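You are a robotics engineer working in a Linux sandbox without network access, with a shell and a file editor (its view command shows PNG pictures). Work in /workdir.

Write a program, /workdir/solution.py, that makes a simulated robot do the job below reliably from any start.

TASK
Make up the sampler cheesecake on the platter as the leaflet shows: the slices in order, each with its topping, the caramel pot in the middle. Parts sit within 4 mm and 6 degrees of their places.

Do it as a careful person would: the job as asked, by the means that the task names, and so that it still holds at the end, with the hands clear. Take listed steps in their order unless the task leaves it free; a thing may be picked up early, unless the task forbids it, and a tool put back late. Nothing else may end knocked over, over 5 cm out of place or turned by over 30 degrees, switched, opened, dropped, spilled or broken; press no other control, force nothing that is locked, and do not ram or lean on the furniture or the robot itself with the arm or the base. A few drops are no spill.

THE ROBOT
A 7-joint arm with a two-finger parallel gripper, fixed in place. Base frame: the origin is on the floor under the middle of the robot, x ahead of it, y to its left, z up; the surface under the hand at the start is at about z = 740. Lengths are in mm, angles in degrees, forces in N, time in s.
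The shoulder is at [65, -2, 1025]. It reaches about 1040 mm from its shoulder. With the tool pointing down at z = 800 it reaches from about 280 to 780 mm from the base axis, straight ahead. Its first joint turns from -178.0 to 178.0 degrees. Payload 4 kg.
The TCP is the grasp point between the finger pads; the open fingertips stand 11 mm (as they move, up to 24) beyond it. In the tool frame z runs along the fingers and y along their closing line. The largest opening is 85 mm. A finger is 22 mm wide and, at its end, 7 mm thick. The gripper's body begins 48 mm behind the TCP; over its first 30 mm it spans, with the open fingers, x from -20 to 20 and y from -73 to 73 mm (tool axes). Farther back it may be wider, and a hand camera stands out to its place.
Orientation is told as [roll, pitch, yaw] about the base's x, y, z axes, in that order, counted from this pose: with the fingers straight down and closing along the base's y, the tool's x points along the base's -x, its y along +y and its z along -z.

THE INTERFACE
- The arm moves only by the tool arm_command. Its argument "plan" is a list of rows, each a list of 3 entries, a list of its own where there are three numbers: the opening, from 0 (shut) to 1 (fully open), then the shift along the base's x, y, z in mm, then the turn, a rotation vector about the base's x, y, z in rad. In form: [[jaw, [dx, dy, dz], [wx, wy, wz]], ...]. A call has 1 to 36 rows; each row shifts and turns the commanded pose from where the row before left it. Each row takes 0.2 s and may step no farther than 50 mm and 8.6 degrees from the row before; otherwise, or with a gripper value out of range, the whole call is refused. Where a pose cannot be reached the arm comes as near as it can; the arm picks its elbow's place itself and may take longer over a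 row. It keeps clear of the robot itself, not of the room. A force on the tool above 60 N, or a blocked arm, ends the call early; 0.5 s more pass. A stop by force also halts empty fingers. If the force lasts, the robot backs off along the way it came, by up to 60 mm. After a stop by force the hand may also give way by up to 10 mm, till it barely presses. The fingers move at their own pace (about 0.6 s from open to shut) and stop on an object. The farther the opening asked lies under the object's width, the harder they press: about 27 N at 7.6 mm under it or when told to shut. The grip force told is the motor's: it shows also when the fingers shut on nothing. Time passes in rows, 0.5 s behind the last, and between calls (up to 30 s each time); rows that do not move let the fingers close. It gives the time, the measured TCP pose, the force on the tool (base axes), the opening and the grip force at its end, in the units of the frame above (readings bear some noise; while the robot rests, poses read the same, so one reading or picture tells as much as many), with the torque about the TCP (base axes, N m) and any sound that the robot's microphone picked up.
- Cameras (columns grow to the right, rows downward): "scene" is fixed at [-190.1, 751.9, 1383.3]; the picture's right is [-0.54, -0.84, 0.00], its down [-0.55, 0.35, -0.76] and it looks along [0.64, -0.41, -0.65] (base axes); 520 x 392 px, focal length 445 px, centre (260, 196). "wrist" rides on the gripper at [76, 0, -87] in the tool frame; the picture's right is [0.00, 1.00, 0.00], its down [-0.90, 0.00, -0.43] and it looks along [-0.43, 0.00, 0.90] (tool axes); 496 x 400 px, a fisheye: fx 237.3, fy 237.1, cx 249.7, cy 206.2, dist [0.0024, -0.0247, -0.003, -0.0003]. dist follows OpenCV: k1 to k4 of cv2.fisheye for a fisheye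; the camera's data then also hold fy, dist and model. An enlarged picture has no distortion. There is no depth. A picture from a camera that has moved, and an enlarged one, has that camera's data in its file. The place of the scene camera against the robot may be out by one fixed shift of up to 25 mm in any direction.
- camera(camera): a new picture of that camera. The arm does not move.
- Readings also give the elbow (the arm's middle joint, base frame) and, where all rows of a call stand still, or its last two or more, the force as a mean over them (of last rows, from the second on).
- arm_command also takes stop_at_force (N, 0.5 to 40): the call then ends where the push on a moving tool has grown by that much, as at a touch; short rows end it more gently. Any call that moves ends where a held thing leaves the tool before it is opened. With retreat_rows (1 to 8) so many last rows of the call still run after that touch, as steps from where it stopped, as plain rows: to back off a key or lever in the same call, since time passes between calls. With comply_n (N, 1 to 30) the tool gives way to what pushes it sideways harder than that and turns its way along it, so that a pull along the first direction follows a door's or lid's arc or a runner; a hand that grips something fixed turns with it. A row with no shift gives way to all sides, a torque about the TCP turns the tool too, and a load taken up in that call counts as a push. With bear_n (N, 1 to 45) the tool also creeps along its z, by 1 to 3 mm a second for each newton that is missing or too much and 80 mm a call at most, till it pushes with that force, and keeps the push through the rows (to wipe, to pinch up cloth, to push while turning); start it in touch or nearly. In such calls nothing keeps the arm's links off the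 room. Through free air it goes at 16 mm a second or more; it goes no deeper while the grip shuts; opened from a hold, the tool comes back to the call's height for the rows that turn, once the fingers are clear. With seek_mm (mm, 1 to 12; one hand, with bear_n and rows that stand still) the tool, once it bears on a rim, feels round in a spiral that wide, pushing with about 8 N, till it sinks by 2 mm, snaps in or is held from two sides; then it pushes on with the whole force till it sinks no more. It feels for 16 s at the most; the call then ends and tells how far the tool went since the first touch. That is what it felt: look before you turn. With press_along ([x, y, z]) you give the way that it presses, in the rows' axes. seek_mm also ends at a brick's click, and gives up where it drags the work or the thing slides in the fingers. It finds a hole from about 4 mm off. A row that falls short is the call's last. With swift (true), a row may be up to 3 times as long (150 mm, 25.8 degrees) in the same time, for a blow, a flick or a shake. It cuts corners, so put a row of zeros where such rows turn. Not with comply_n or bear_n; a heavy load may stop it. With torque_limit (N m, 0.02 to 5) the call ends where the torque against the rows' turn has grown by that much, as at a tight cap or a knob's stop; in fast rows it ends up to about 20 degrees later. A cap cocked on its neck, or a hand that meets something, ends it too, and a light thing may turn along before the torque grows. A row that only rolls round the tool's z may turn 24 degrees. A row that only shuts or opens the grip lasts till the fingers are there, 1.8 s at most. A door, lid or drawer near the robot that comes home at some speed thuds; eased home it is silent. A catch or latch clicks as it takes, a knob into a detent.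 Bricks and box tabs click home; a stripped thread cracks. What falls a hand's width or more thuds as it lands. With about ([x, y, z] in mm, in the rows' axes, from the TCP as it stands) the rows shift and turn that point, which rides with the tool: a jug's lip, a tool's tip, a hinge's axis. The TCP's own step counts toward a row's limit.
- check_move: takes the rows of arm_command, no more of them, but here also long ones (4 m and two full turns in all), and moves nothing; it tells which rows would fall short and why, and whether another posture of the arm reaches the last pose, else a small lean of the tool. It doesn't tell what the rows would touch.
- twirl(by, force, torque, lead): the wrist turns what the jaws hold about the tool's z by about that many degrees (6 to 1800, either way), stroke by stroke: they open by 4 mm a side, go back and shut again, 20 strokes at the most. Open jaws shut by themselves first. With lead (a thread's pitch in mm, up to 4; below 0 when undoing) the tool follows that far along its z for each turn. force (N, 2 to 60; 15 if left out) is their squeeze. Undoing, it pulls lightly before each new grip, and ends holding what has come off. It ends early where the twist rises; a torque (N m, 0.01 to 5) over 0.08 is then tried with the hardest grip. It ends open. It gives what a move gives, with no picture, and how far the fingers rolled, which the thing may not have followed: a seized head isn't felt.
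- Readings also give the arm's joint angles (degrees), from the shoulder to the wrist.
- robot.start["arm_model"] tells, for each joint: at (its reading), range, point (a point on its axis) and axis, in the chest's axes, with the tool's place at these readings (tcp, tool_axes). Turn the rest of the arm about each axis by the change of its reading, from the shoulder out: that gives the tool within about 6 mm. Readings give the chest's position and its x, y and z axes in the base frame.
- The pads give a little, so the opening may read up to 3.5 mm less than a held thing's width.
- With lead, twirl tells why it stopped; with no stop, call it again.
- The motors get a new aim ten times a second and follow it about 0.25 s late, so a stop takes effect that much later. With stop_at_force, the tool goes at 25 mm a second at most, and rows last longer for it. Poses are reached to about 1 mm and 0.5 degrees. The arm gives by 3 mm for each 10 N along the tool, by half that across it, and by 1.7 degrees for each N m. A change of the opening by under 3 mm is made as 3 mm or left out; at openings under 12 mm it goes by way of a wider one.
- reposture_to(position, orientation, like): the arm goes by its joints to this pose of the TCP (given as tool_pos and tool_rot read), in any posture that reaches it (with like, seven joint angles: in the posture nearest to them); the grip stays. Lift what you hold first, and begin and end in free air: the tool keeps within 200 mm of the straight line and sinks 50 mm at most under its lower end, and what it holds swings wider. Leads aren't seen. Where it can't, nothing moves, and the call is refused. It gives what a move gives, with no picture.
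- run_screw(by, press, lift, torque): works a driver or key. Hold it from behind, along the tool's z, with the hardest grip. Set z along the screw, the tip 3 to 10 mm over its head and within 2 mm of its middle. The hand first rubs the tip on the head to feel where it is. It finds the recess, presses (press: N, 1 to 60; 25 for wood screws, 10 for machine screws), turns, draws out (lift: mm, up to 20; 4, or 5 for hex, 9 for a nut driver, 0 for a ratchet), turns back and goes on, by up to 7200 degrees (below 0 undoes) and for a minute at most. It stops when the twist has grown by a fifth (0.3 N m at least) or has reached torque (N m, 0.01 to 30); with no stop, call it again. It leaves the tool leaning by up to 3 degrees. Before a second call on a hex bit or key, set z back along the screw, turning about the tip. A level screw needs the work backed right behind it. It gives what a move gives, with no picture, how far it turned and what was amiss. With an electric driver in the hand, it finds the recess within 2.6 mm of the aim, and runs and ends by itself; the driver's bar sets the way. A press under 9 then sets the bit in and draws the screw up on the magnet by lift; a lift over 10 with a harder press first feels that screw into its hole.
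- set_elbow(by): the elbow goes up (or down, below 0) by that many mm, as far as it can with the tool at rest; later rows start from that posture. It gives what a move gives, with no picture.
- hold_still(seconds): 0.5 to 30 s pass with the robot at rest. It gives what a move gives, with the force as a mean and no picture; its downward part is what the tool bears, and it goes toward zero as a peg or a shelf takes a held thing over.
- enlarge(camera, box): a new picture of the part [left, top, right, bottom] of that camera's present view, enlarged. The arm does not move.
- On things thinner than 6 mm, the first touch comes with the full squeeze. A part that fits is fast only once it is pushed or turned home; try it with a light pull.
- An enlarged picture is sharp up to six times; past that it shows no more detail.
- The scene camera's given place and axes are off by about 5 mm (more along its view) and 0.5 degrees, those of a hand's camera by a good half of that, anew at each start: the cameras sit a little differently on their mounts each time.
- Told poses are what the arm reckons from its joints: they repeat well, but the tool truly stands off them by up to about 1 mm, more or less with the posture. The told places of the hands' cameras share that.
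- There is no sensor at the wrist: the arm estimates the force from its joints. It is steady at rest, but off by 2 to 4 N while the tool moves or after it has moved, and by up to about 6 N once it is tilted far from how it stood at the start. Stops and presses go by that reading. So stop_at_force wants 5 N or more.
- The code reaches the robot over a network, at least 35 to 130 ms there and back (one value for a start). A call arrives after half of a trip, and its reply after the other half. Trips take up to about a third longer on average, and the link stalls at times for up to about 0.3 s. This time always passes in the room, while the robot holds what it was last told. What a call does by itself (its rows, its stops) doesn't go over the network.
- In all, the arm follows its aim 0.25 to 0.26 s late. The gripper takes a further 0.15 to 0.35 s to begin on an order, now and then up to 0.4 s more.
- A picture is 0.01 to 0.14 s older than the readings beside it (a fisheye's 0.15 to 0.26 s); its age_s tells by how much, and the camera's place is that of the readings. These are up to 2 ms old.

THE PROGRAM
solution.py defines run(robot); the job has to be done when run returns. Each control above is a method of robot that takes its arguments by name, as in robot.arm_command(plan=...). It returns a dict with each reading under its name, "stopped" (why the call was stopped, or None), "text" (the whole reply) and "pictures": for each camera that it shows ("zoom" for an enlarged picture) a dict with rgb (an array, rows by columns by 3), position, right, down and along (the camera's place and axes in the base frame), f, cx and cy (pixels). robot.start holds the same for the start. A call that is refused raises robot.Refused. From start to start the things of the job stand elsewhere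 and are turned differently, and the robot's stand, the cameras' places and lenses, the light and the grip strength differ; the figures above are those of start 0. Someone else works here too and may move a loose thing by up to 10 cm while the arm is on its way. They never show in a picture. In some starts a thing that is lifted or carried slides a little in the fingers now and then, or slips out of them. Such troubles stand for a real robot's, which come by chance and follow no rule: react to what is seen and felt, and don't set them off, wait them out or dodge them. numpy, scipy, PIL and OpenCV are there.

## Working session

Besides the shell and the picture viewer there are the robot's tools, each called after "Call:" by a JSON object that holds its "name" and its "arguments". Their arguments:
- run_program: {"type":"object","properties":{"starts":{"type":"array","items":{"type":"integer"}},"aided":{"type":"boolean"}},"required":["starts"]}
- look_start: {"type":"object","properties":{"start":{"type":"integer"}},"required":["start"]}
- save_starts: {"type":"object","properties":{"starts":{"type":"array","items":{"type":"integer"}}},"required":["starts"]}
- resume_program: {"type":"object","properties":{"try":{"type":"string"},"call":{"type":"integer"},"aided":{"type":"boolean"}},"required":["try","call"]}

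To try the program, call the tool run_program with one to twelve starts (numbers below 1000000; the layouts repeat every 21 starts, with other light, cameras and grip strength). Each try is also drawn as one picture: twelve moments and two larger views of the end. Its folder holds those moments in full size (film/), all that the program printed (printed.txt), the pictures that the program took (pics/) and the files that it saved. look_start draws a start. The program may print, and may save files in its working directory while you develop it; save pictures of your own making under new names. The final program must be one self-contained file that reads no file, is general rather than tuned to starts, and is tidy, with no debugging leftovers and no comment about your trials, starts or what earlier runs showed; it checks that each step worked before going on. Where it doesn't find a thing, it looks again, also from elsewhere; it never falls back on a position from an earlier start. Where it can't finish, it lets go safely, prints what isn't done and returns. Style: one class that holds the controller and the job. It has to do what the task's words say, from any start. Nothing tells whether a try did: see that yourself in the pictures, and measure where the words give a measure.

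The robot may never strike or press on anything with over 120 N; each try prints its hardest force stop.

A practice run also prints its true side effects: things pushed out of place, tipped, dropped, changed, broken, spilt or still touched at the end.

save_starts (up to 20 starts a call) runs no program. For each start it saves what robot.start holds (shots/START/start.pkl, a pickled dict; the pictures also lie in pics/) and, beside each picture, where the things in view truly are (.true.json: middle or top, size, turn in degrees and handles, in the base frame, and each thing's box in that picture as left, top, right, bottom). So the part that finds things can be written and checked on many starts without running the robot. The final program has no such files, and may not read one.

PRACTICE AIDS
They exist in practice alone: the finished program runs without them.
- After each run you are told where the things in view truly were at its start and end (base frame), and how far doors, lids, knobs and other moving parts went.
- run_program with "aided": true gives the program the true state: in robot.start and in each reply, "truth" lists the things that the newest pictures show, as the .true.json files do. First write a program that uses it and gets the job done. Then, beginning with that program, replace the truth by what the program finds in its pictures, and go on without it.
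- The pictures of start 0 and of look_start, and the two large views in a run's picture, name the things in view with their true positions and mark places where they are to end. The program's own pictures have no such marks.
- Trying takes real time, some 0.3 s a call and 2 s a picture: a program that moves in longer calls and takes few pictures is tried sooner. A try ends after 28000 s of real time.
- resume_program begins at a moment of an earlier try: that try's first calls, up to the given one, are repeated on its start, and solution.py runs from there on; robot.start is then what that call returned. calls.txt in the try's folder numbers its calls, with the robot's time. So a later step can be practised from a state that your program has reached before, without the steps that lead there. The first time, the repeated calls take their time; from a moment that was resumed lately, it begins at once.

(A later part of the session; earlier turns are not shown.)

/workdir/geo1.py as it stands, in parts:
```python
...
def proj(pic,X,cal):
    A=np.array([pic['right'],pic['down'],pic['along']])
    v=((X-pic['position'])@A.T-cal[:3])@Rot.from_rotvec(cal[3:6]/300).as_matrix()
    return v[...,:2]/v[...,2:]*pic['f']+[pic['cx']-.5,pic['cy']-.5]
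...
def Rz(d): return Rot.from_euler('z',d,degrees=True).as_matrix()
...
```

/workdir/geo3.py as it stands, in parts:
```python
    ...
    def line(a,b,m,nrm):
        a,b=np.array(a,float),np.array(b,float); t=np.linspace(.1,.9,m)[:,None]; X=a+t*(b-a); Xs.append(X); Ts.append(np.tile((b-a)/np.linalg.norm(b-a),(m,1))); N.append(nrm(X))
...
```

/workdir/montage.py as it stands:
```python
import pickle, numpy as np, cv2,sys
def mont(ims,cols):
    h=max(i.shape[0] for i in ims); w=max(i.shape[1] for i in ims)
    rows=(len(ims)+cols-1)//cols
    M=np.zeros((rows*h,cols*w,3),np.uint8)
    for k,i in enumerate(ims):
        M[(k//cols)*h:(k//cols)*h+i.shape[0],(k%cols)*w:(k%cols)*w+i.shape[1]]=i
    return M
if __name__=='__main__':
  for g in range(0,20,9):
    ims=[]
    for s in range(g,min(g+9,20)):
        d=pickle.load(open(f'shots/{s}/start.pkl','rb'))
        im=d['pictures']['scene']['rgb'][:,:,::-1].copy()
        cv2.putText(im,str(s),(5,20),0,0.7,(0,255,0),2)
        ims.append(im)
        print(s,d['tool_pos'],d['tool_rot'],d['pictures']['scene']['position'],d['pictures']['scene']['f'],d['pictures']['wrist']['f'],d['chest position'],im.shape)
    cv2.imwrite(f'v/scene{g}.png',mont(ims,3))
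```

Call:
{"name": "run_program", "arguments": {"starts": [0,3,7,10,11,13,15,16], "aided": true}}

```text
start 0: the program ran to its end; ended at 158 s after 123 calls; force stops 0; side effects: none; picture: runs/010_start0/film.png
truly, at the start (base frame, mm): ribbed platter middle [464.0, 384.0, 748.0], turned -41.0 degrees; strawberry cheesecake slice middle [302.0, 449.0, 771.0], turned -116.0 degrees; lemon cheesecake slice middle [112.0, 502.0, 771.0], turned -170.0 degrees; chocolate cheesecake slice middle [324.0, 719.0, 771.0], turned 163.0 degrees; blackberry cheesecake slice middle [169.0, 613.0, 761.0], turned 102.0 degrees; strawberry cheesecake slice middle [285.0, 611.0, 771.0], turned 135.0 degrees; lemon cheesecake slice middle [413.0, 607.0, 771.0], turned 135.0 degrees; chocolate cheesecake slice middle [157.0, 414.0, 767.0], turned 125.0 degrees; blackberry cheesecake slice middle [214.0, 536.0, 771.0], turned -77.0 degrees; meringue middle [735.0, 299.0, 763.0], turned -55.0 degrees; truffle middle [428.0, 238.0, 750.0], turned -153.0 degrees; strawberry middle [716.0, 125.0, 753.0], turned -39.0 degrees; truffle middle [598.0, 303.0, 761.0], turned -102.0 degrees; blackberry middle [649.0, 338.0, 761.0], turned 79.0 degrees; caramel pot middle [704.0, 242.0, 775.0], turned 55.0 degrees; slice board middle [286.0, 548.0, 745.0], turned -45.0 degrees
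truly, at the end (base frame, mm): ribbed platter middle [464.0, 384.0, 748.0], turned -41.0 degrees; strawberry cheesecake slice middle [302.0, 449.0, 771.0], turned -116.0 degrees; lemon cheesecake slice middle [112.0, 502.0, 771.0], turned -170.0 degrees; chocolate cheesecake slice middle [324.0, 719.0, 771.0], turned 163.0 degrees; blackberry cheesecake slice middle [169.0, 613.0, 761.0], turned 102.0 degrees; strawberry cheesecake slice middle [285.0, 611.0, 771.0], turned 135.0 degrees; lemon cheesecake slice middle [413.0, 607.0, 771.0], turned 135.0 degrees; chocolate cheesecake slice middle [157.0, 414.0, 767.0], turned 125.0 degrees; blackberry cheesecake slice middle [214.0, 536.0, 771.0], turned -77.0 degrees; strawberry middle [666.0, 72.0, 753.0], turned -161.0 degrees; meringue middle [735.0, 299.0, 763.0], turned -55.0 degrees; truffle middle [428.0, 238.0, 750.0], turned -153.0 degrees; blackberry middle [540.0, 156.0, 761.0], turned 118.0 degrees; strawberry middle [716.0, 125.0, 753.0], turned -39.0 degrees; meringue middle [611.0, 45.0, 753.0], turned -42.0 degrees; truffle middle [598.0, 303.0, 761.0], turned -102.0 degrees
repost [ 0.1 -0.1 -0.4] [41.4, 5.0, -2.1, 108.4, 0.2, 41.6, -0.1] 8.0 None
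touch [463.3 382.4 775.9] [-0.4, -1.9, 6.3] 25.4
go [669.3 -58.5 859. ] err [-4.1 11.1  0.3] 1.60 q [-21.6, 39.4, -22.6, 97.8, 27.0, 21.1, -9.6] F [-8.4, 16.0, -2.0] w 0.0 20.8 None t 78.7 
go [515.   54.1 859. ] err [  4.5 -12.9   0.2] 1.51 q [-8.0, 24.9, -14.3, 124.2, 25.0, 8.0, -20.9] F [2.0, -0.7, -2.0] w 0.0 20.8 None t 80.8 
go [728.4  -5.  859. ] err [-7.4 17.9 -1.4] 1.78 q [-12.8, 44.7, -20.9, 86.2, 24.6, 27.0, -8.1] F [-14.2, 19.0, -2.7] w 0.0 19.8 None t 85.0 
go [566.6  96.5 859. ] err [  7.4 -18.    1.6] 1.75 q [-5.5, 30.3, -16.8, 113.3, 22.8, 14.4, -17.2] F [4.0, -0.4, -2.0] w 0.0 20.9 None t 87.1 
go [300.3 155.4 859. ] err [ 64.7 -10.6   0.1] 0.27 q [-9.0, 17.2, -35.6, 145.1, -54.4, -7.3, 64.9] F [1.5, -1.4, -2.0] w 0.0 20.3 None t 128.2 
go [122.3 265.9 859. ] err [61.8 42.6 -0.1] 0.40 q [11.8, 28.6, -67.1, 144.9, -81.2, -23.7, 92.5] F [0.6, 0.0, -1.1] w 0.0 21.0 None t 149.0

start 3: the program ran to its end; ended at 139 s after 111 calls; force stops 0; side effects: none; picture: runs/010_start3/film.png
truly, at the start (base frame, mm): ribbed platter middle [570.0, -105.0, 748.0], turned -91.0 degrees; strawberry cheesecake slice middle [512.0, 48.0, 771.0], turned -100.0 degrees; lemon cheesecake slice middle [403.0, 196.0, 771.0], turned -127.0 degrees; chocolate cheesecake slice middle [679.0, 175.0, 771.0], turned 87.0 degrees; blackberry cheesecake slice middle [687.0, 267.0, 761.0], turned -122.0 degrees; strawberry cheesecake slice middle [592.0, 179.0, 771.0], turned 87.0 degrees; lemon cheesecake slice middle [574.0, 258.0, 765.0], turned -168.0 degrees; chocolate cheesecake slice middle [379.0, 89.0, 771.0], turned 100.0 degrees; blackberry cheesecake slice middle [509.0, 144.0, 771.0], turned -56.0 degrees; strawberry middle [471.0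, -448.0, 753.0], turned -66.0 degrees; meringue middle [479.0, -313.0, 763.0], turned 152.0 degrees; truffle middle [359.0, -371.0, 751.0], turned -10.0 degrees; blackberry middle [341.0, -306.0, 750.0], turned 78.0 degrees; strawberry middle [475.0, -357.0, 763.0], turned 4.0 degrees; meringue middle [392.0, -256.0, 763.0], turned -10.0 degrees; truffle middle [624.0, -268.0, 761.0], turned -97.0 degrees
truly, at the end (base frame, mm): ribbed platter middle [487.0, -117.0, 748.0], turned -90.0 degrees; strawberry cheesecake slice middle [512.0, 48.0, 771.0], turned -100.0 degrees; lemon cheesecake slice middle [403.0, 196.0, 771.0], turned -127.0 degrees; chocolate cheesecake slice middle [679.0, 175.0, 771.0], turned 87.0 degrees; blackberry cheesecake slice middle [687.0, 267.0, 761.0], turned -122.0 degrees; strawberry cheesecake slice middle [592.0, 179.0, 771.0], turned 87.0 degrees; lemon cheesecake slice middle [574.0, 258.0, 765.0], turned -168.0 degrees; chocolate cheesecake slice middle [379.0, 89.0, 771.0], turned 100.0 degrees; blackberry cheesecake slice middle [509.0, 144.0, 771.0], turned -56.0 degrees; strawberry middle [471.0, -448.0, 753.0], turned -66.0 degrees; meringue middle [479.0, -313.0, 763.0], turned 152.0 degrees; truffle middle [359.0, -371.0, 751.0], turned -12.0 degrees; blackberry middle [341.0, -306.0, 750.0], turned 78.0 degrees; strawberry middle [475.0, -357.0, 763.0], turned 4.0 degrees; meringue middle [392.0, -256.0, 763.0], turned -10.0 degrees; truffle middle [624.0, -268.0, 761.0], turned -97.0 degrees
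repost [-0.1  0.2 -0.2] [-44.3, 1.0, -32.7, 112.9, 0.9, 41.3, -0.4] 8.8 None
go [ 570.  -105.   772.5] err [ 0.7 -1.7  8.4] 0.17 q [-37.6, 56.6, -47.3, 88.7, 47.6, 56.4, -35.8] F [-2.6, -2.7, 15.9] w 26.0 1.2 None t 67.4 
touch [ 570.7 -106.7  780.9] [-2.6, -2.7, 15.9] 26.0
go [ 570. -105.  880.] err [-0.3  0.7 -8.5] 0.10 q [-39.4, 49.2, -52.2, 84.6, 40.9, 66.3, -31.3] F [0.7, -1.8, 2.1] w 0.0 31.6 None t 69.0 
go [ 263.5 -252.6  859. ] err [ 0.4 -9.6  1.7] 0.31 q [-108.9, 44.4, -86.3, 145.1, 93.6, 50.5, -96.2] F [0.6, -3.1, -2.3] w 0.0 31.2 None t 75.9 
go [ 238.1 -194.   859. ] err [  0.6 -82.8   0.5] 0.12 q [-119.1, 44.6, -86.0, 145.3, 94.5, 44.8, -84.0] F [-0.5, -3.5, -0.4] w 0.0 31.1 None t 88.6 
go [ 271.5 -163.1  859. ] err [ 12.5 -76.7   0.9] 0.41 q [-108.9, 44.2, -85.9, 145.2, 93.8, 44.5, -84.0] F [1.1, -3.6, 1.2] w 0.0 31.8 None t 101.1 
go [232.5  48.1 859. ] err [145.2 -74.    0.5] 0.77 q [-73.4, 44.6, -86.1, 144.8, 89.9, 37.8, -64.7] F [0.0, -3.5, -0.6] w 0.0 31.7 None t 119.5 
go [332.4 211.  859. ] err [  44.8 -226.3    2.2] 0.79 q [-71.2, 43.8, -86.4, 145.1, 89.9, 38.0, -67.0] F [0.6, -2.8, -0.9] w 0.0 31.0 None t 120.3 
go [270.9 120.5 859. ] err [102.5 -23.9   0.8] 0.32 q [-46.5, 44.5, -85.9, 145.3, 94.2, 42.9, -79.8] F [-0.8, -0.5, -0.4] w 0.0 30.9 None t 136.6

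start 7: the program ran to its end; ended at 136 s after 105 calls; force stops 0; side effects: none; picture: runs/010_start7/film.png
truly, at the start (base frame, mm): ribbed platter middle [476.0, 335.0, 748.0], turned -139.0 degrees; strawberry cheesecake slice middle [460.0, 552.0, 771.0], turned 166.0 degrees; lemon cheesecake slice middle [198.0, 446.0, 771.0], turned 138.0 degrees; chocolate cheesecake slice middle [440.0, 646.0, 769.0], turned 127.0 degrees; blackberry cheesecake slice middle [340.0, 444.0, 771.0], turned -9.0 degrees; strawberry cheesecake slice middle [386.0, 703.0, 767.0], turned -69.0 degrees; lemon cheesecake slice middle [259.0, 640.0, 761.0], turned -33.0 degrees; chocolate cheesecake slice middle [244.0, 353.0, 771.0], turned 4.0 degrees; blackberry cheesecake slice middle [322.0, 576.0, 771.0], turned 170.0 degrees; strawberry middle [760.0, 313.0, 763.0], turned -73.0 degrees; meringue middle [602.0, 188.0, 763.0], turned 83.0 degrees; truffle middle [457.0, 193.0, 750.0], turned 52.0 degrees; blackberry middle [630.0, 40.0, 761.0], turned 169.0 degrees; strawberry middle [766.0, 237.0, 763.0], turned 93.0 degrees; meringue middle [619.0, -16.0, 753.0], turned -132.0 degrees; truffle middle [662.0, 112.0, 761.0], turned -68.0 degrees
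truly, at the end (base frame, mm): ribbed platter middle [476.0, 335.0, 748.0], turned -139.0 degrees; strawberry cheesecake slice middle [460.0, 552.0, 771.0], turned 166.0 degrees; lemon cheesecake slice middle [198.0, 446.0, 771.0], turned 138.0 degrees; chocolate cheesecake slice middle [440.0, 646.0, 769.0], turned 127.0 degrees; blackberry cheesecake slice middle [340.0, 444.0, 771.0], turned -9.0 degrees; strawberry cheesecake slice middle [386.0, 703.0, 767.0], turned -69.0 degrees; lemon cheesecake slice middle [259.0, 640.0, 761.0], turned -33.0 degrees; chocolate cheesecake slice middle [244.0, 353.0, 771.0], turned 4.0 degrees; blackberry cheesecake slice middle [322.0, 576.0, 771.0], turned 170.0 degrees; meringue middle [602.0, 188.0, 763.0], turned 83.0 degrees; truffle middle [457.0, 193.0, 750.0], turned 52.0 degrees; blackberry middle [630.0, 40.0, 761.0], turned 169.0 degrees; meringue middle [619.0, -16.0, 753.0], turned -132.0 degrees; truffle middle [662.0, 112.0, 761.0], turned -68.0 degrees; blackberry middle [710.0, 58.0, 751.0], turned -136.0 degrees; slice board middle [320.0, 513.0, 745.0], turned -42.0 degrees
repost [ 0.2  0.3 -0.2] [33.4, 2.0, -5.6, 111.7, 0.6, 41.3, -0.2] 8.5 None
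touch [475.8 336.2 776. ] [0.8, -0.7, 6.7] 25.2
go [320.2 126.5 859. ] err [ 61.9 -18.5   0.2] 0.31 q [-1.1, 14.7, -17.7, 144.9, 1.6, -3.2, 9.4] F [0.8, 0.0, -0.5] w 0.0 31.9 None t 113.9

start 10: the program ran to its end; ended at 146 s after 105 calls; force stops 0; side effects: none; picture: runs/010_start10/film.png
truly, at the start (base frame, mm): ribbed platter middle [546.0, 307.0, 748.0], turned -45.0 degrees; strawberry cheesecake slice middle [372.0, 410.0, 771.0], turned 20.0 degrees; lemon cheesecake slice middle [212.0, 411.0, 771.0], turned -5.0 degrees; chocolate cheesecake slice middle [437.0, 655.0, 768.0], turned 69.0 degrees; blackberry cheesecake slice middle [447.0, 469.0, 771.0], turned -41.0 degrees; strawberry cheesecake slice middle [337.0, 558.0, 771.0], turned -141.0 degrees; lemon cheesecake slice middle [520.0, 517.0, 771.0], turned -90.0 degrees; chocolate cheesecake slice middle [314.0, 301.0, 771.0], turned -139.0 degrees; blackberry cheesecake slice middle [294.0, 479.0, 771.0], turned 135.0 degrees; strawberry middle [765.0, 139.0, 763.0], turned 93.0 degrees; meringue middle [755.0, 32.0, 750.0], turned -132.0 degrees; truffle middle [516.0, 130.0, 751.0], turned 114.0 degrees; blackberry middle [631.0, 2.0, 761.0], turned -20.0 degrees; strawberry middle [611.0, 156.0, 763.0], turned -169.0 degrees; meringue middle [696.0, -45.0, 753.0], turned 172.0 degrees; truffle middle [733.0, 95.0, 761.0], turned 115.0 degrees
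truly, at the end (base frame, mm): ribbed platter middle [546.0, 307.0, 748.0], turned -45.0 degrees; strawberry cheesecake slice middle [372.0, 410.0, 771.0], turned 20.0 degrees; lemon cheesecake slice middle [212.0, 411.0, 771.0], turned -5.0 degrees; chocolate cheesecake slice middle [437.0, 655.0, 768.0], turned 69.0 degrees; blackberry cheesecake slice middle [447.0, 469.0, 771.0], turned -41.0 degrees; strawberry cheesecake slice middle [337.0, 558.0, 771.0], turned -141.0 degrees; lemon cheesecake slice middle [520.0, 517.0, 771.0], turned -90.0 degrees; chocolate cheesecake slice middle [314.0, 301.0, 771.0], turned -139.0 degrees; blackberry cheesecake slice middle [294.0, 479.0, 771.0], turned 135.0 degrees; strawberry middle [765.0, 139.0, 763.0], turned 93.0 degrees; blackberry middle [631.0, 2.0, 761.0], turned -20.0 degrees; caramel pot middle [675.0, 220.0, 775.0], turned 55.0 degrees; slice board middle [357.0, 477.0, 745.0], turned -45.0 degrees
repost [-0.5 -0.4 -0. ] [34.4, 7.0, 2.5, 106.1, -0.4, 41.8, 0.7] 9.1 None
touch [546.  308.2 776.1] [-4.0, -2.0, 4.8] 25.2
go [369.7  88.3 859. ] err [10.9 -1.8  1.3] 0.52 q [-41.7, 44.1, -85.9, 144.9, 93.4, 50.0, -95.8] F [-1.1, -0.1, 1.1] w 0.0 17.2 None t 123.0 
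go [215.9 184.7 859. ] err [106.2  11.9   0.9] 0.26 q [-27.1, 44.5, -86.0, 145.2, 93.8, 42.6, -78.8] F [-0.8, 0.2, -0.9] w 0.0 17.3 None t 128.8 
go [159.2 268.3 859. ] err [49.8 26.1  1.2] 0.36 q [3.1, 44.0, -85.9, 145.3, 94.0, 46.5, -88.4] F [-0.2, 0.9, 1.4] w 0.0 17.0 None t 143.5

start 11: the program ran to its end; ended at 142 s after 105 calls; force stops 0; side effects: none; picture: runs/010_start11/film.png
truly, at the start (base frame, mm): ribbed platter middle [529.0, 412.0, 748.0], turned 136.0 degrees; strawberry cheesecake slice middle [356.0, 504.0, 771.0], turned -134.0 degrees; lemon cheesecake slice middle [185.0, 471.0, 771.0], turned -144.0 degrees; chocolate cheesecake slice middle [382.0, 638.0, 771.0], turned 135.0 degrees; blackberry cheesecake slice middle [314.0, 702.0, 761.0], turned 165.0 degrees; strawberry cheesecake slice middle [320.0, 576.0, 771.0], turned 135.0 degrees; lemon cheesecake slice middle [227.0, 628.0, 761.0], turned -104.0 degrees; chocolate cheesecake slice middle [202.0, 368.0, 766.0], turned 103.0 degrees; blackberry cheesecake slice middle [258.0, 514.0, 771.0], turned 135.0 degrees; strawberry middle [751.0, 96.0, 753.0], turned -87.0 degrees; meringue middle [683.0, 109.0, 763.0], turned -51.0 degrees; truffle middle [477.0, 71.0, 750.0], turned 132.0 degrees; blackberry middle [472.0, 171.0, 750.0], turned 97.0 degrees; strawberry middle [636.0, 246.0, 763.0], turned 100.0 degrees; meringue middle [665.0, 18.0, 753.0], turned -149.0 degrees; truffle middle [753.0, 237.0, 761.0], turned -156.0 degrees
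truly, at the end (base frame, mm): ribbed platter middle [529.0, 412.0, 748.0], turned 136.0 degrees; strawberry cheesecake slice middle [356.0, 504.0, 771.0], turned -134.0 degrees; lemon cheesecake slice middle [185.0, 471.0, 771.0], turned -144.0 degrees; chocolate cheesecake slice middle [382.0, 638.0, 771.0], turned 135.0 degrees; blackberry cheesecake slice middle [314.0, 702.0, 761.0], turned 165.0 degrees; strawberry cheesecake slice middle [320.0, 576.0, 771.0], turned 135.0 degrees; lemon cheesecake slice middle [227.0, 628.0, 761.0], turned -104.0 degrees; chocolate cheesecake slice middle [202.0, 368.0, 766.0], turned 103.0 degrees; blackberry cheesecake slice middle [258.0, 514.0, 771.0], turned 135.0 degrees; truffle middle [477.0, 71.0, 750.0], turned 132.0 degrees; blackberry middle [472.0, 171.0, 750.0], turned 97.0 degrees; caramel pot middle [682.0, 318.0, 775.0], turned 6.0 degrees; slice board middle [322.0, 513.0, 745.0], turned -45.0 degrees; cheesecloth middle [461.0, 808.0, 761.0], its own corners [[452.0, 780.0, 742.0], [362.0, 844.0, 765.0], [458.0, 838.0, 806.0], [597.0, 772.0, 741.0]], 23% lying open
repost [ 0.2  0.3 -0.4] [33.6, 14.0, -9.3, 97.5, 3.6, 43.7, -2.8] 9.6 None
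touch [528.4 411.4 775.6] [-2.4, 0.1, 3.9] 25.4
go [756.9 -34.4 859. ] err [-4.9  5.3 -0.4] 1.22 q [-14.1, 47.7, -18.0, 78.2, 17.1, 31.2, -0.8] F [-9.4, 8.2, 1.8] w 0.0 18.2 None t 82.3 
go [600.3  75.1 859. ] err [ 3.3 -7.1  0.8] 1.38 q [-2.8, 32.3, -12.2, 108.4, 16.7, 16.1, -12.9] F [-2.7, -0.5, -1.2] w 0.0 18.1 None t 84.4 
go [327.   45.5 859. ] err [ 72.4 -47.4  -0.5] 0.59 q [-21.8, 15.0, -18.3, 145.3, 17.1, -4.4, -2.3] F [0.0, 0.5, -1.6] w 0.0 18.1 None t 91.0 
go [331.5 112.7 859. ] err [ 54.1 -20.8   0.9] 0.37 q [-5.9, 14.7, -19.9, 145.0, -9.6, -3.3, 20.0] F [1.0, 1.0, -0.7] w 0.0 17.8 None t 111.8 
go [147.2 226.1 859. ] err [101.5  49.6  -0. ] 0.24 q [16.0, 17.6, -37.4, 144.9, -41.9, -3.8, 61.3] F [-2.4, -0.5, -0.6] w 0.0 17.8 None t 132.2

start 13: the program ran to its end; ended at 145 s after 111 calls; force stops 1, the hardest at 68 N; side effects: none; picture: runs/010_start13/film.png
truly, at the start (base frame, mm): ribbed platter middle [501.0, 424.0, 748.0], turned -42.0 degrees; strawberry cheesecake slice middle [327.0, 514.0, 771.0], turned 135.0 degrees; lemon cheesecake slice middle [183.0, 547.0, 771.0], turned 44.0 degrees; chocolate cheesecake slice middle [347.0, 729.0, 771.0], turned -123.0 degrees; blackberry cheesecake slice middle [389.0, 576.0, 771.0], turned 135.0 degrees; strawberry cheesecake slice middle [297.0, 658.0, 771.0], turned 76.0 degrees; lemon cheesecake slice middle [469.0, 607.0, 771.0], turned -25.0 degrees; chocolate cheesecake slice middle [284.0, 427.0, 771.0], turned -166.0 degrees; blackberry cheesecake slice middle [260.0, 580.0, 771.0], turned 135.0 degrees; meringue middle [705.0, 119.0, 748.0], turned 20.0 degrees; truffle middle [577.0, 101.0, 751.0], turned 144.0 degrees; blackberry middle [695.0,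 40.0, 751.0], turned 44.0 degrees; strawberry middle [731.0, 240.0, 763.0], turned -33.0 degrees; meringue middle [470.0, 229.0, 753.0], turned 48.0 degrees; truffle middle [763.0, 163.0, 751.0], turned -121.0 degrees; blackberry middle [728.0, 124.0, 751.0], turned -42.0 degrees
truly, at the end (base frame, mm): ribbed platter middle [548.0, 474.0, 748.0], turned -41.0 degrees; strawberry cheesecake slice middle [327.0, 514.0, 771.0], turned 135.0 degrees; lemon cheesecake slice middle [183.0, 547.0, 771.0], turned 44.0 degrees; chocolate cheesecake slice middle [347.0, 729.0, 771.0], turned -123.0 degrees; blackberry cheesecake slice middle [389.0, 576.0, 771.0], turned 135.0 degrees; strawberry cheesecake slice middle [297.0, 658.0, 771.0], turned 76.0 degrees; lemon cheesecake slice middle [469.0, 607.0, 771.0], turned -25.0 degrees; chocolate cheesecake slice middle [284.0, 427.0, 771.0], turned -166.0 degrees; blackberry cheesecake slice middle [260.0, 580.0, 771.0], turned 135.0 degrees; meringue middle [705.0, 119.0, 748.0], turned 20.0 degrees; truffle middle [577.0, 101.0, 751.0], turned 144.0 degrees; blackberry middle [695.0, 40.0, 751.0], turned 44.0 degrees; strawberry middle [731.0, 240.0, 763.0], turned -33.0 degrees; meringue middle [470.0, 229.0, 753.0], turned 48.0 degrees; truffle middle [763.0, 163.0, 751.0], turned -121.0 degrees; blackberry middle [728.0, 124.0, 751.0], turned -42.0 degrees
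repost [-0.1 -0.1 -0. ] [54.5, 11.9, 13.4, 100.2, -5.3, 43.5, 5.0] 7.8 None
go [501.  424.  772.5] err [0.2 1.9 5.4] 0.46 q [37.3, 57.1, -14.3, 67.0, 14.5, 57.2, -9.1] F [1.3, 0.4, 8.9] w 25.6 0.0 None t 67.4 
touch [501.2 425.9 777.9] [1.3, 0.4, 8.9] 25.6
go [501. 424. 880.] err [-2.  -2.2 -5.1] 0.42 q [36.6, 50.0, -15.5, 62.8, 12.6, 68.7, -7.4] F [0.1, -0.1, 0.8] w 0.0 33.6 None t 69.0 
go [691.1 -90.5 859. ] err [-12.5  50.2   2.4] 3.55 q [-7.6, 38.0, -5.6, 96.1, 9.1, 20.0, 0.6] F [-1.3, 0.7, 1.7] w 0.0 33.3 stopped in row 16: the force on the tool passed its limit at 68 N (the readings are from after the stop); the commanded pose is now the measured one t 72.6 
go [716.7 -11.  859. ] err [-4.6 18.6 -2. ] 0.91 q [-9.3, 42.9, -11.8, 87.1, 4.5, 26.3, 10.0] F [-11.6, 20.2, 1.1] w 0.0 34.4 None t 78.8 
go [555.4  91.4 859. ] err [  4.4 -17.5   1.1] 1.39 q [1.2, 28.0, -7.1, 116.7, 2.9, 11.2, 0.9] F [-0.5, 1.1, 1.6] w 0.0 33.7 None t 80.9 
go [739.8  -6.  859. ] err [-7.4 29.3 -1.5] 2.15 q [-2.5, 43.9, -5.4, 84.4, 2.5, 25.9, 8.2] F [-17.4, 32.3, 0.0] w 0.0 33.4 None t 85.7 
go [578.4  96.2 859. ] err [  7.4 -28.8   1.5] 2.28 q [-0.9, 30.4, -7.8, 111.4, -0.5, 14.8, 5.5] F [-1.7, 0.6, 0.9] w 0.0 33.7 None t 87.8 
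go [780.6  33.6 859. ] err [-19.6  18.3  -1.6] 3.41 q [6.1, 46.9, 4.8, 77.5, -9.3, 29.8, 14.5] F [-35.3, 20.3, 6.8] w 0.0 33.3 None t 99.7 
go [614.8 128.6 859. ] err [ 19.5 -18.8   1.6] 3.12 q [7.2, 35.1, -1.5, 101.1, -11.3, 20.4, 16.5] F [-0.6, -0.1, 1.6] w 0.0 34.4 None t 101.8 
go [337.2 154.8 859. ] err [26.5 -5.8  0.3] 0.48 q [-0.6, 15.8, -28.4, 145.1, -52.8, -6.7, 57.7] F [-0.3, 0.4, -0.2] w 0.0 33.6 None t 122.8

start 15: the program ran to its end; ended at 141 s after 111 calls; force stops 0; side effects: none; picture: runs/010_start15/film.png
truly, at the start (base frame, mm): ribbed platter middle [484.0, 486.0, 748.0], turned -46.0 degrees; strawberry cheesecake slice middle [306.0, 526.0, 771.0], turned 134.0 degrees; lemon cheesecake slice middle [151.0, 531.0, 771.0], turned -1.0 degrees; chocolate cheesecake slice middle [385.0, 751.0, 771.0], turned -94.0 degrees; blackberry cheesecake slice middle [368.0, 587.0, 771.0], turned 59.0 degrees; strawberry cheesecake slice middle [253.0, 713.0, 771.0], turned 90.0 degrees; lemon cheesecake slice middle [156.0, 663.0, 765.0], turned -40.0 degrees; chocolate cheesecake slice middle [199.0, 444.0, 767.0], turned 15.0 degrees; blackberry cheesecake slice middle [225.0, 619.0, 771.0], turned 134.0 degrees; strawberry middle [643.0, 351.0, 763.0], turned 163.0 degrees; meringue middle [694.0, 260.0, 763.0], turned 137.0 degrees; truffle middle [439.0, 274.0, 751.0], turned 8.0 degrees; blackberry middle [524.0, 209.0, 761.0], turned 7.0 degrees; strawberry middle [696.0, 198.0, 753.0], turned -55.0 degrees; meringue middle [579.0, 90.0, 753.0], turned 26.0 degrees; truffle middle [738.0, 229.0, 750.0], turned -116.0 degrees
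truly, at the end (base frame, mm): ribbed platter middle [484.0, 486.0, 748.0], turned -46.0 degrees; strawberry cheesecake slice middle [306.0, 526.0, 771.0], turned 134.0 degrees; lemon cheesecake slice middle [151.0, 531.0, 771.0], turned -1.0 degrees; chocolate cheesecake slice middle [385.0, 751.0, 771.0], turned -94.0 degrees; blackberry cheesecake slice middle [368.0, 587.0, 771.0], turned 59.0 degrees; strawberry cheesecake slice middle [253.0, 713.0, 771.0], turned 90.0 degrees; lemon cheesecake slice middle [156.0, 663.0, 765.0], turned -40.0 degrees; chocolate cheesecake slice middle [199.0, 444.0, 767.0], turned 15.0 degrees; blackberry cheesecake slice middle [225.0, 619.0, 771.0], turned 134.0 degrees; truffle middle [439.0, 274.0, 751.0], turned 8.0 degrees; blackberry middle [524.0, 209.0, 761.0], turned 7.0 degrees; caramel pot middle [747.0, 354.0, 775.0], turned -156.0 degrees; slice board middle [289.0, 616.0, 745.0], turned -46.0 degrees
repost [-0.1  0.1 -0. ] [50.8, 16.1, 2.6, 94.4, -1.2, 44.4, 1.1] 7.4 None
touch [483.1 486.6 775.9] [0.3, -0.5, 4.3] 26.4
go [723.1  70.3 859. ] err [-10.5   9.9  -0.6] 2.23 q [2.2, 42.3, -5.1, 87.6, 0.2, 24.4, 10.8] F [-19.6, 11.7, 1.8] w 0.0 30.3 None t 77.8 
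go [550.8 152.8 859. ] err [  9.2 -10.3   0.6] 2.31 q [9.1, 29.4, -6.3, 113.7, -1.6, 13.1, 6.0] F [1.2, 1.0, 0.3] w 0.0 30.5 None t 79.9 
go [768.1 102.  859. ] err [-11.5  23.5  -1.6] 2.38 q [8.2, 47.7, -1.9, 75.8, -1.1, 30.7, 10.0] F [-24.2, 23.2, 1.1] w 0.0 30.0 None t 84.3 
go [593.9 180.3 859. ] err [ 11.8 -23.4   1.8] 2.13 q [10.2, 33.6, -5.1, 104.5, -3.6, 18.1, 8.0] F [1.7, 1.1, -0.2] w 0.0 30.6 None t 86.3 
go [315.7 184.9 859. ] err [28.3 -2.1 -0.2] 0.31 q [1.1, 17.0, -35.4, 145.0, -65.6, -9.5, 69.9] F [0.3, -0.5, 0.2] w 0.0 29.8 None t 113.8 
go [153.6 298.8 859. ] err [23.  13.6  1. ] 0.27 q [11.6, 44.6, -86.0, 145.2, -85.5, -49.1, 86.7] F [-0.2, -0.1, 1.0] w 0.0 30.2 None t 126.3

start 16: the program ran to its end; ended at 151 s after 117 calls; force stops 0; side effects: none; picture: runs/010_start16/film.png
truly, at the start (base frame, mm): ribbed platter middle [463.0, 322.0, 748.0], turned -45.0 degrees; strawberry cheesecake slice middle [353.0, 419.0, 771.0], turned -168.0 degrees; lemon cheesecake slice middle [145.0, 407.0, 771.0], turned 66.0 degrees; chocolate cheesecake slice middle [333.0, 642.0, 771.0], turned 28.0 degrees; blackberry cheesecake slice middle [165.0, 547.0, 761.0], turned -44.0 degrees; strawberry cheesecake slice middle [263.0, 562.0, 771.0], turned -66.0 degrees; lemon cheesecake slice middle [386.0, 527.0, 771.0], turned 69.0 degrees; chocolate cheesecake slice middle [195.0, 334.0, 771.0], turned 105.0 degrees; blackberry cheesecake slice middle [223.0, 479.0, 771.0], turned 135.0 degrees; strawberry middle [689.0, 28.0, 750.0], turned -14.0 degrees; truffle middle [457.0, 102.0, 761.0], turned -93.0 degrees; blackberry middle [540.0, -11.0, 751.0], turned 176.0 degrees; meringue middle [463.0, 160.0, 750.0], turned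 -135.0 degrees; truffle middle [648.0, 279.0, 761.0], turned -157.0 degrees; blackberry middle [682.0, -17.0, 751.0], turned -96.0 degrees; caramel pot middle [709.0, 110.0, 775.0], turned -140.0 degrees
truly, at the end (base frame, mm): ribbed platter middle [463.0, 322.0, 748.0], turned -45.0 degrees; strawberry cheesecake slice middle [353.0, 419.0, 771.0], turned -168.0 degrees; lemon cheesecake slice middle [145.0, 407.0, 771.0], turned 66.0 degrees; chocolate cheesecake slice middle [333.0, 642.0, 771.0], turned 28.0 degrees; blackberry cheesecake slice middle [165.0, 547.0, 761.0], turned -44.0 degrees; strawberry cheesecake slice middle [263.0, 562.0, 771.0], turned -66.0 degrees; lemon cheesecake slice middle [386.0, 527.0, 771.0], turned 69.0 degrees; chocolate cheesecake slice middle [195.0, 334.0, 771.0], turned 105.0 degrees; blackberry cheesecake slice middle [223.0, 479.0, 771.0], turned 135.0 degrees; strawberry middle [689.0, 28.0, 750.0], turned -14.0 degrees; truffle middle [457.0, 102.0, 761.0], turned -93.0 degrees; blackberry middle [540.0, -11.0, 751.0], turned 176.0 degrees; meringue middle [463.0, 160.0, 750.0], turned -135.0 degrees; truffle middle [648.0, 279.0, 761.0], turned -157.0 degrees; blackberry middle [682.0, -17.0, 751.0], turned -96.0 degrees; slice board middle [286.0, 477.0, 745.0], turned -45.0 degrees
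repost [ 0.2 -0.4  0.1] [29.1, -0.5, -9.2, 114.1, -0.2, 41.3, 0.3] 7.6 None
touch [462.1 323.2 775.5] [-0.5, 0.8, 7.0] 25.2
go [ 666.3 -146.6  859. ] err [-4.6 16.8 -2. ] 4.50 q [-165.1, -48.3, -126.7, 97.0, -74.1, 43.6, 74.6] F [-12.7, 20.6, 0.6] w 0.0 23.8 None t 71.9 
go [529.9 -12.8 859. ] err [  2.4 -15.5   2.7] 4.32 q [-149.4, -35.8, -122.9, 120.0, -74.1, 38.2, 72.0] F [-1.6, -0.1, -1.3] w 0.0 23.8 None t 74.0 
go [387.9  -7.5 859. ] err [ 6.6 -4.9  0.5] 0.21 q [-126.9, -44.8, -86.1, 145.1, -87.7, 56.6, 99.0] F [0.7, -1.2, -0.6] w 0.0 23.2 None t 82.4 
go [309.7  64.1 859. ] err [ 78.8 -42.3   0.8] 0.32 q [-127.0, -44.5, -85.9, 145.1, -84.9, 62.8, 112.2] F [-1.0, -2.2, -0.7] w 0.0 23.2 None t 101.8 
go [321.6 103.9 859. ] err [ 60.1 -24.5   0.6] 0.32 q [-115.5, -44.9, -85.7, 145.2, -85.9, 61.7, 108.7] F [0.4, 0.2, 0.7] w 0.0 23.5 None t 122.0 
go [ 35.  559.6 859. ] err [  96.9 -152.1    0.3] 0.52 q [-90.0, -20.4, -161.9, 133.1, -72.8, 8.7, 76.1] F [-2.2, -0.7, -0.5] w 0.0 24.0 None t 150.6
```

```bash
cd /workdir; cat > data.py <<'E'
import pickle,glob,cv2,numpy as np
def load(run):
    L=pickle.load(open(f'runs/{run}/log.pkl','rb')); f=sorted(glob.glob(f'runs/{run}/pics/*.png'))[2:]
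    assert len(f)==len(L),(len(f),len(L))
    for l,x in zip(L,f): l['pic']['rgb']=cv2.imread(x)[:,:,::-1].copy()
    return L
RUNS=sorted([r.split('/')[1] for r in glob.glob('runs/010_*')],key=lambda r:int(r.split('start')[1]))
E
cat > mos.py <<'E'
from geo1 import *
from data import *
ims=[]
for run in RUNS:
    L=load(run); pl=np.array([t for t in L[0]['truth'] if 'platter' in t['name']][0]['centre'])
    F=Rz(45 if 'start3' not in run else -3); s=2.
    A,B=np.meshgrid(np.arange(620,-620,-s),np.arange(380,-400,-s))
    X=np.stack([B,A,0*A],-1)@F.T+[pl[0],pl[1],740]
    M=np.zeros(A.shape+(3,),np.uint8); best=np.full(A.shape,1e9)
    for l in L:
        if l['tag']!='survey': continue
        u=proj(l['pic'],X,np.zeros(6)).astype('f'); im=cv2.remap(l['pic']['rgb'][:,:,::-1],u[...,0],u[...,1],cv2.INTER_AREA)
        d=np.hypot(u[...,0]-248,u[...,1]-200); d[(u<0).any(-1)|(u>495).any(-1)|((u[...,1]>350)&(abs(u[...,0]-248)<90))]=1e9
        M[d<best]=im[d<best]; best=np.minimum(best,d)
    for v in range(-600,601,100):
        cv2.line(M,(int((620-v)/s),0),(int((620-v)/s),6),(0,255,0)); cv2.line(M,(0,int((380-v)/s)),(6,int((380-v)/s)),(0,255,0))
    cv2.putText(M,run[4:],(5,20),0,.6,(0,255,0),2); ims.append(M)
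cv2.imwrite('v/a.png',mont(ims,3))
E
python3 mos.py
```

```text
(no output)
```

View /workdir/v/a.png

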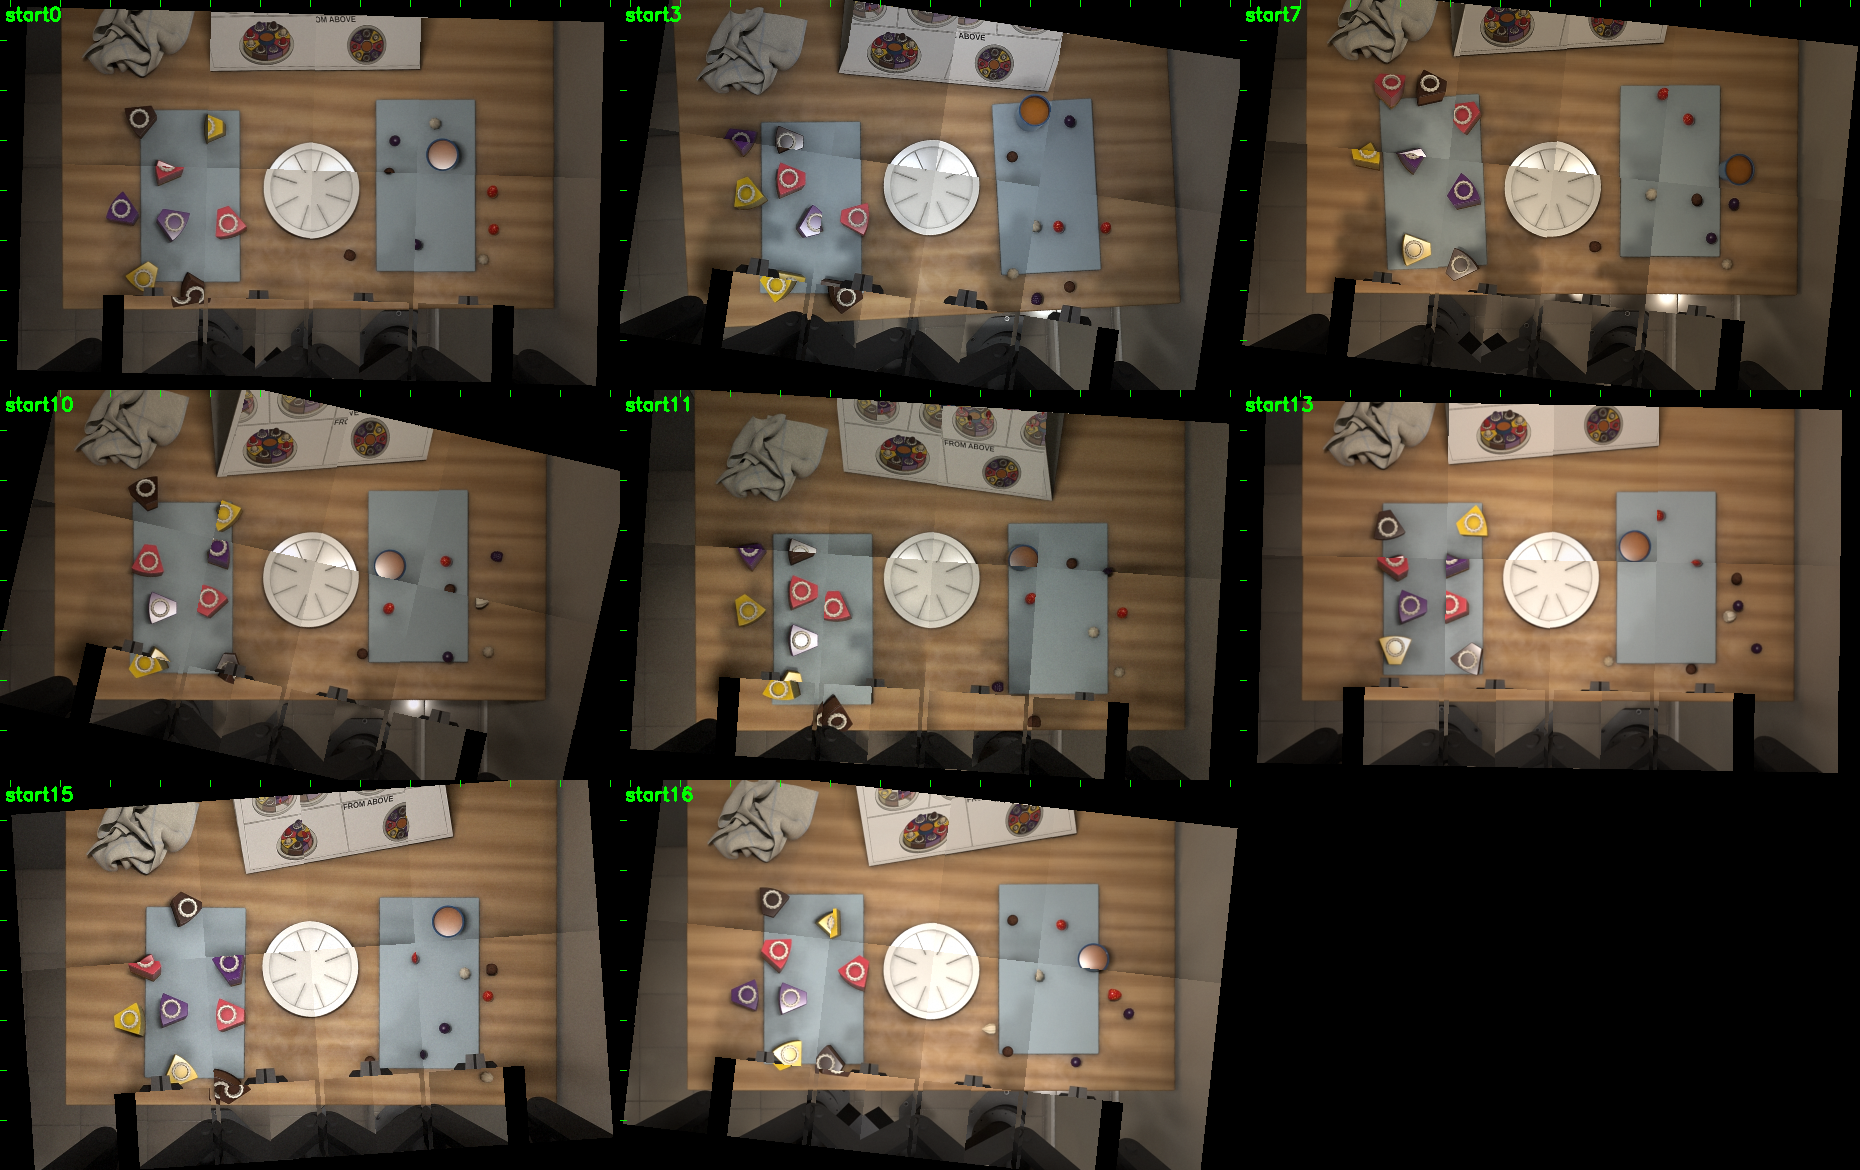

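```bash
cd /workdir; cat > show2.py <<'E'
from data import *
from montage import mont
ims=[]
for run in RUNS:
    L=load(run)
    for i,l in enumerate(L):
        t=l.get('thing')
        if t and 'slice' not in t['name'] and t['tilt']>0:
            im=cv2.resize(l['pic']['rgb'][:,:,::-1][60:436,60:436],(200,200),interpolation=cv2.INTER_AREA); cv2.putText(im,f"{run[9:]} {i} {t['name'][:5]} {t['tilt']}",(2,12),0,.45,(0,255,0)); ims.append(im)
cv2.imwrite('v/a.png',mont(ims,9)); print(len(ims))
E
python3 show2.py
```

```text
33
```

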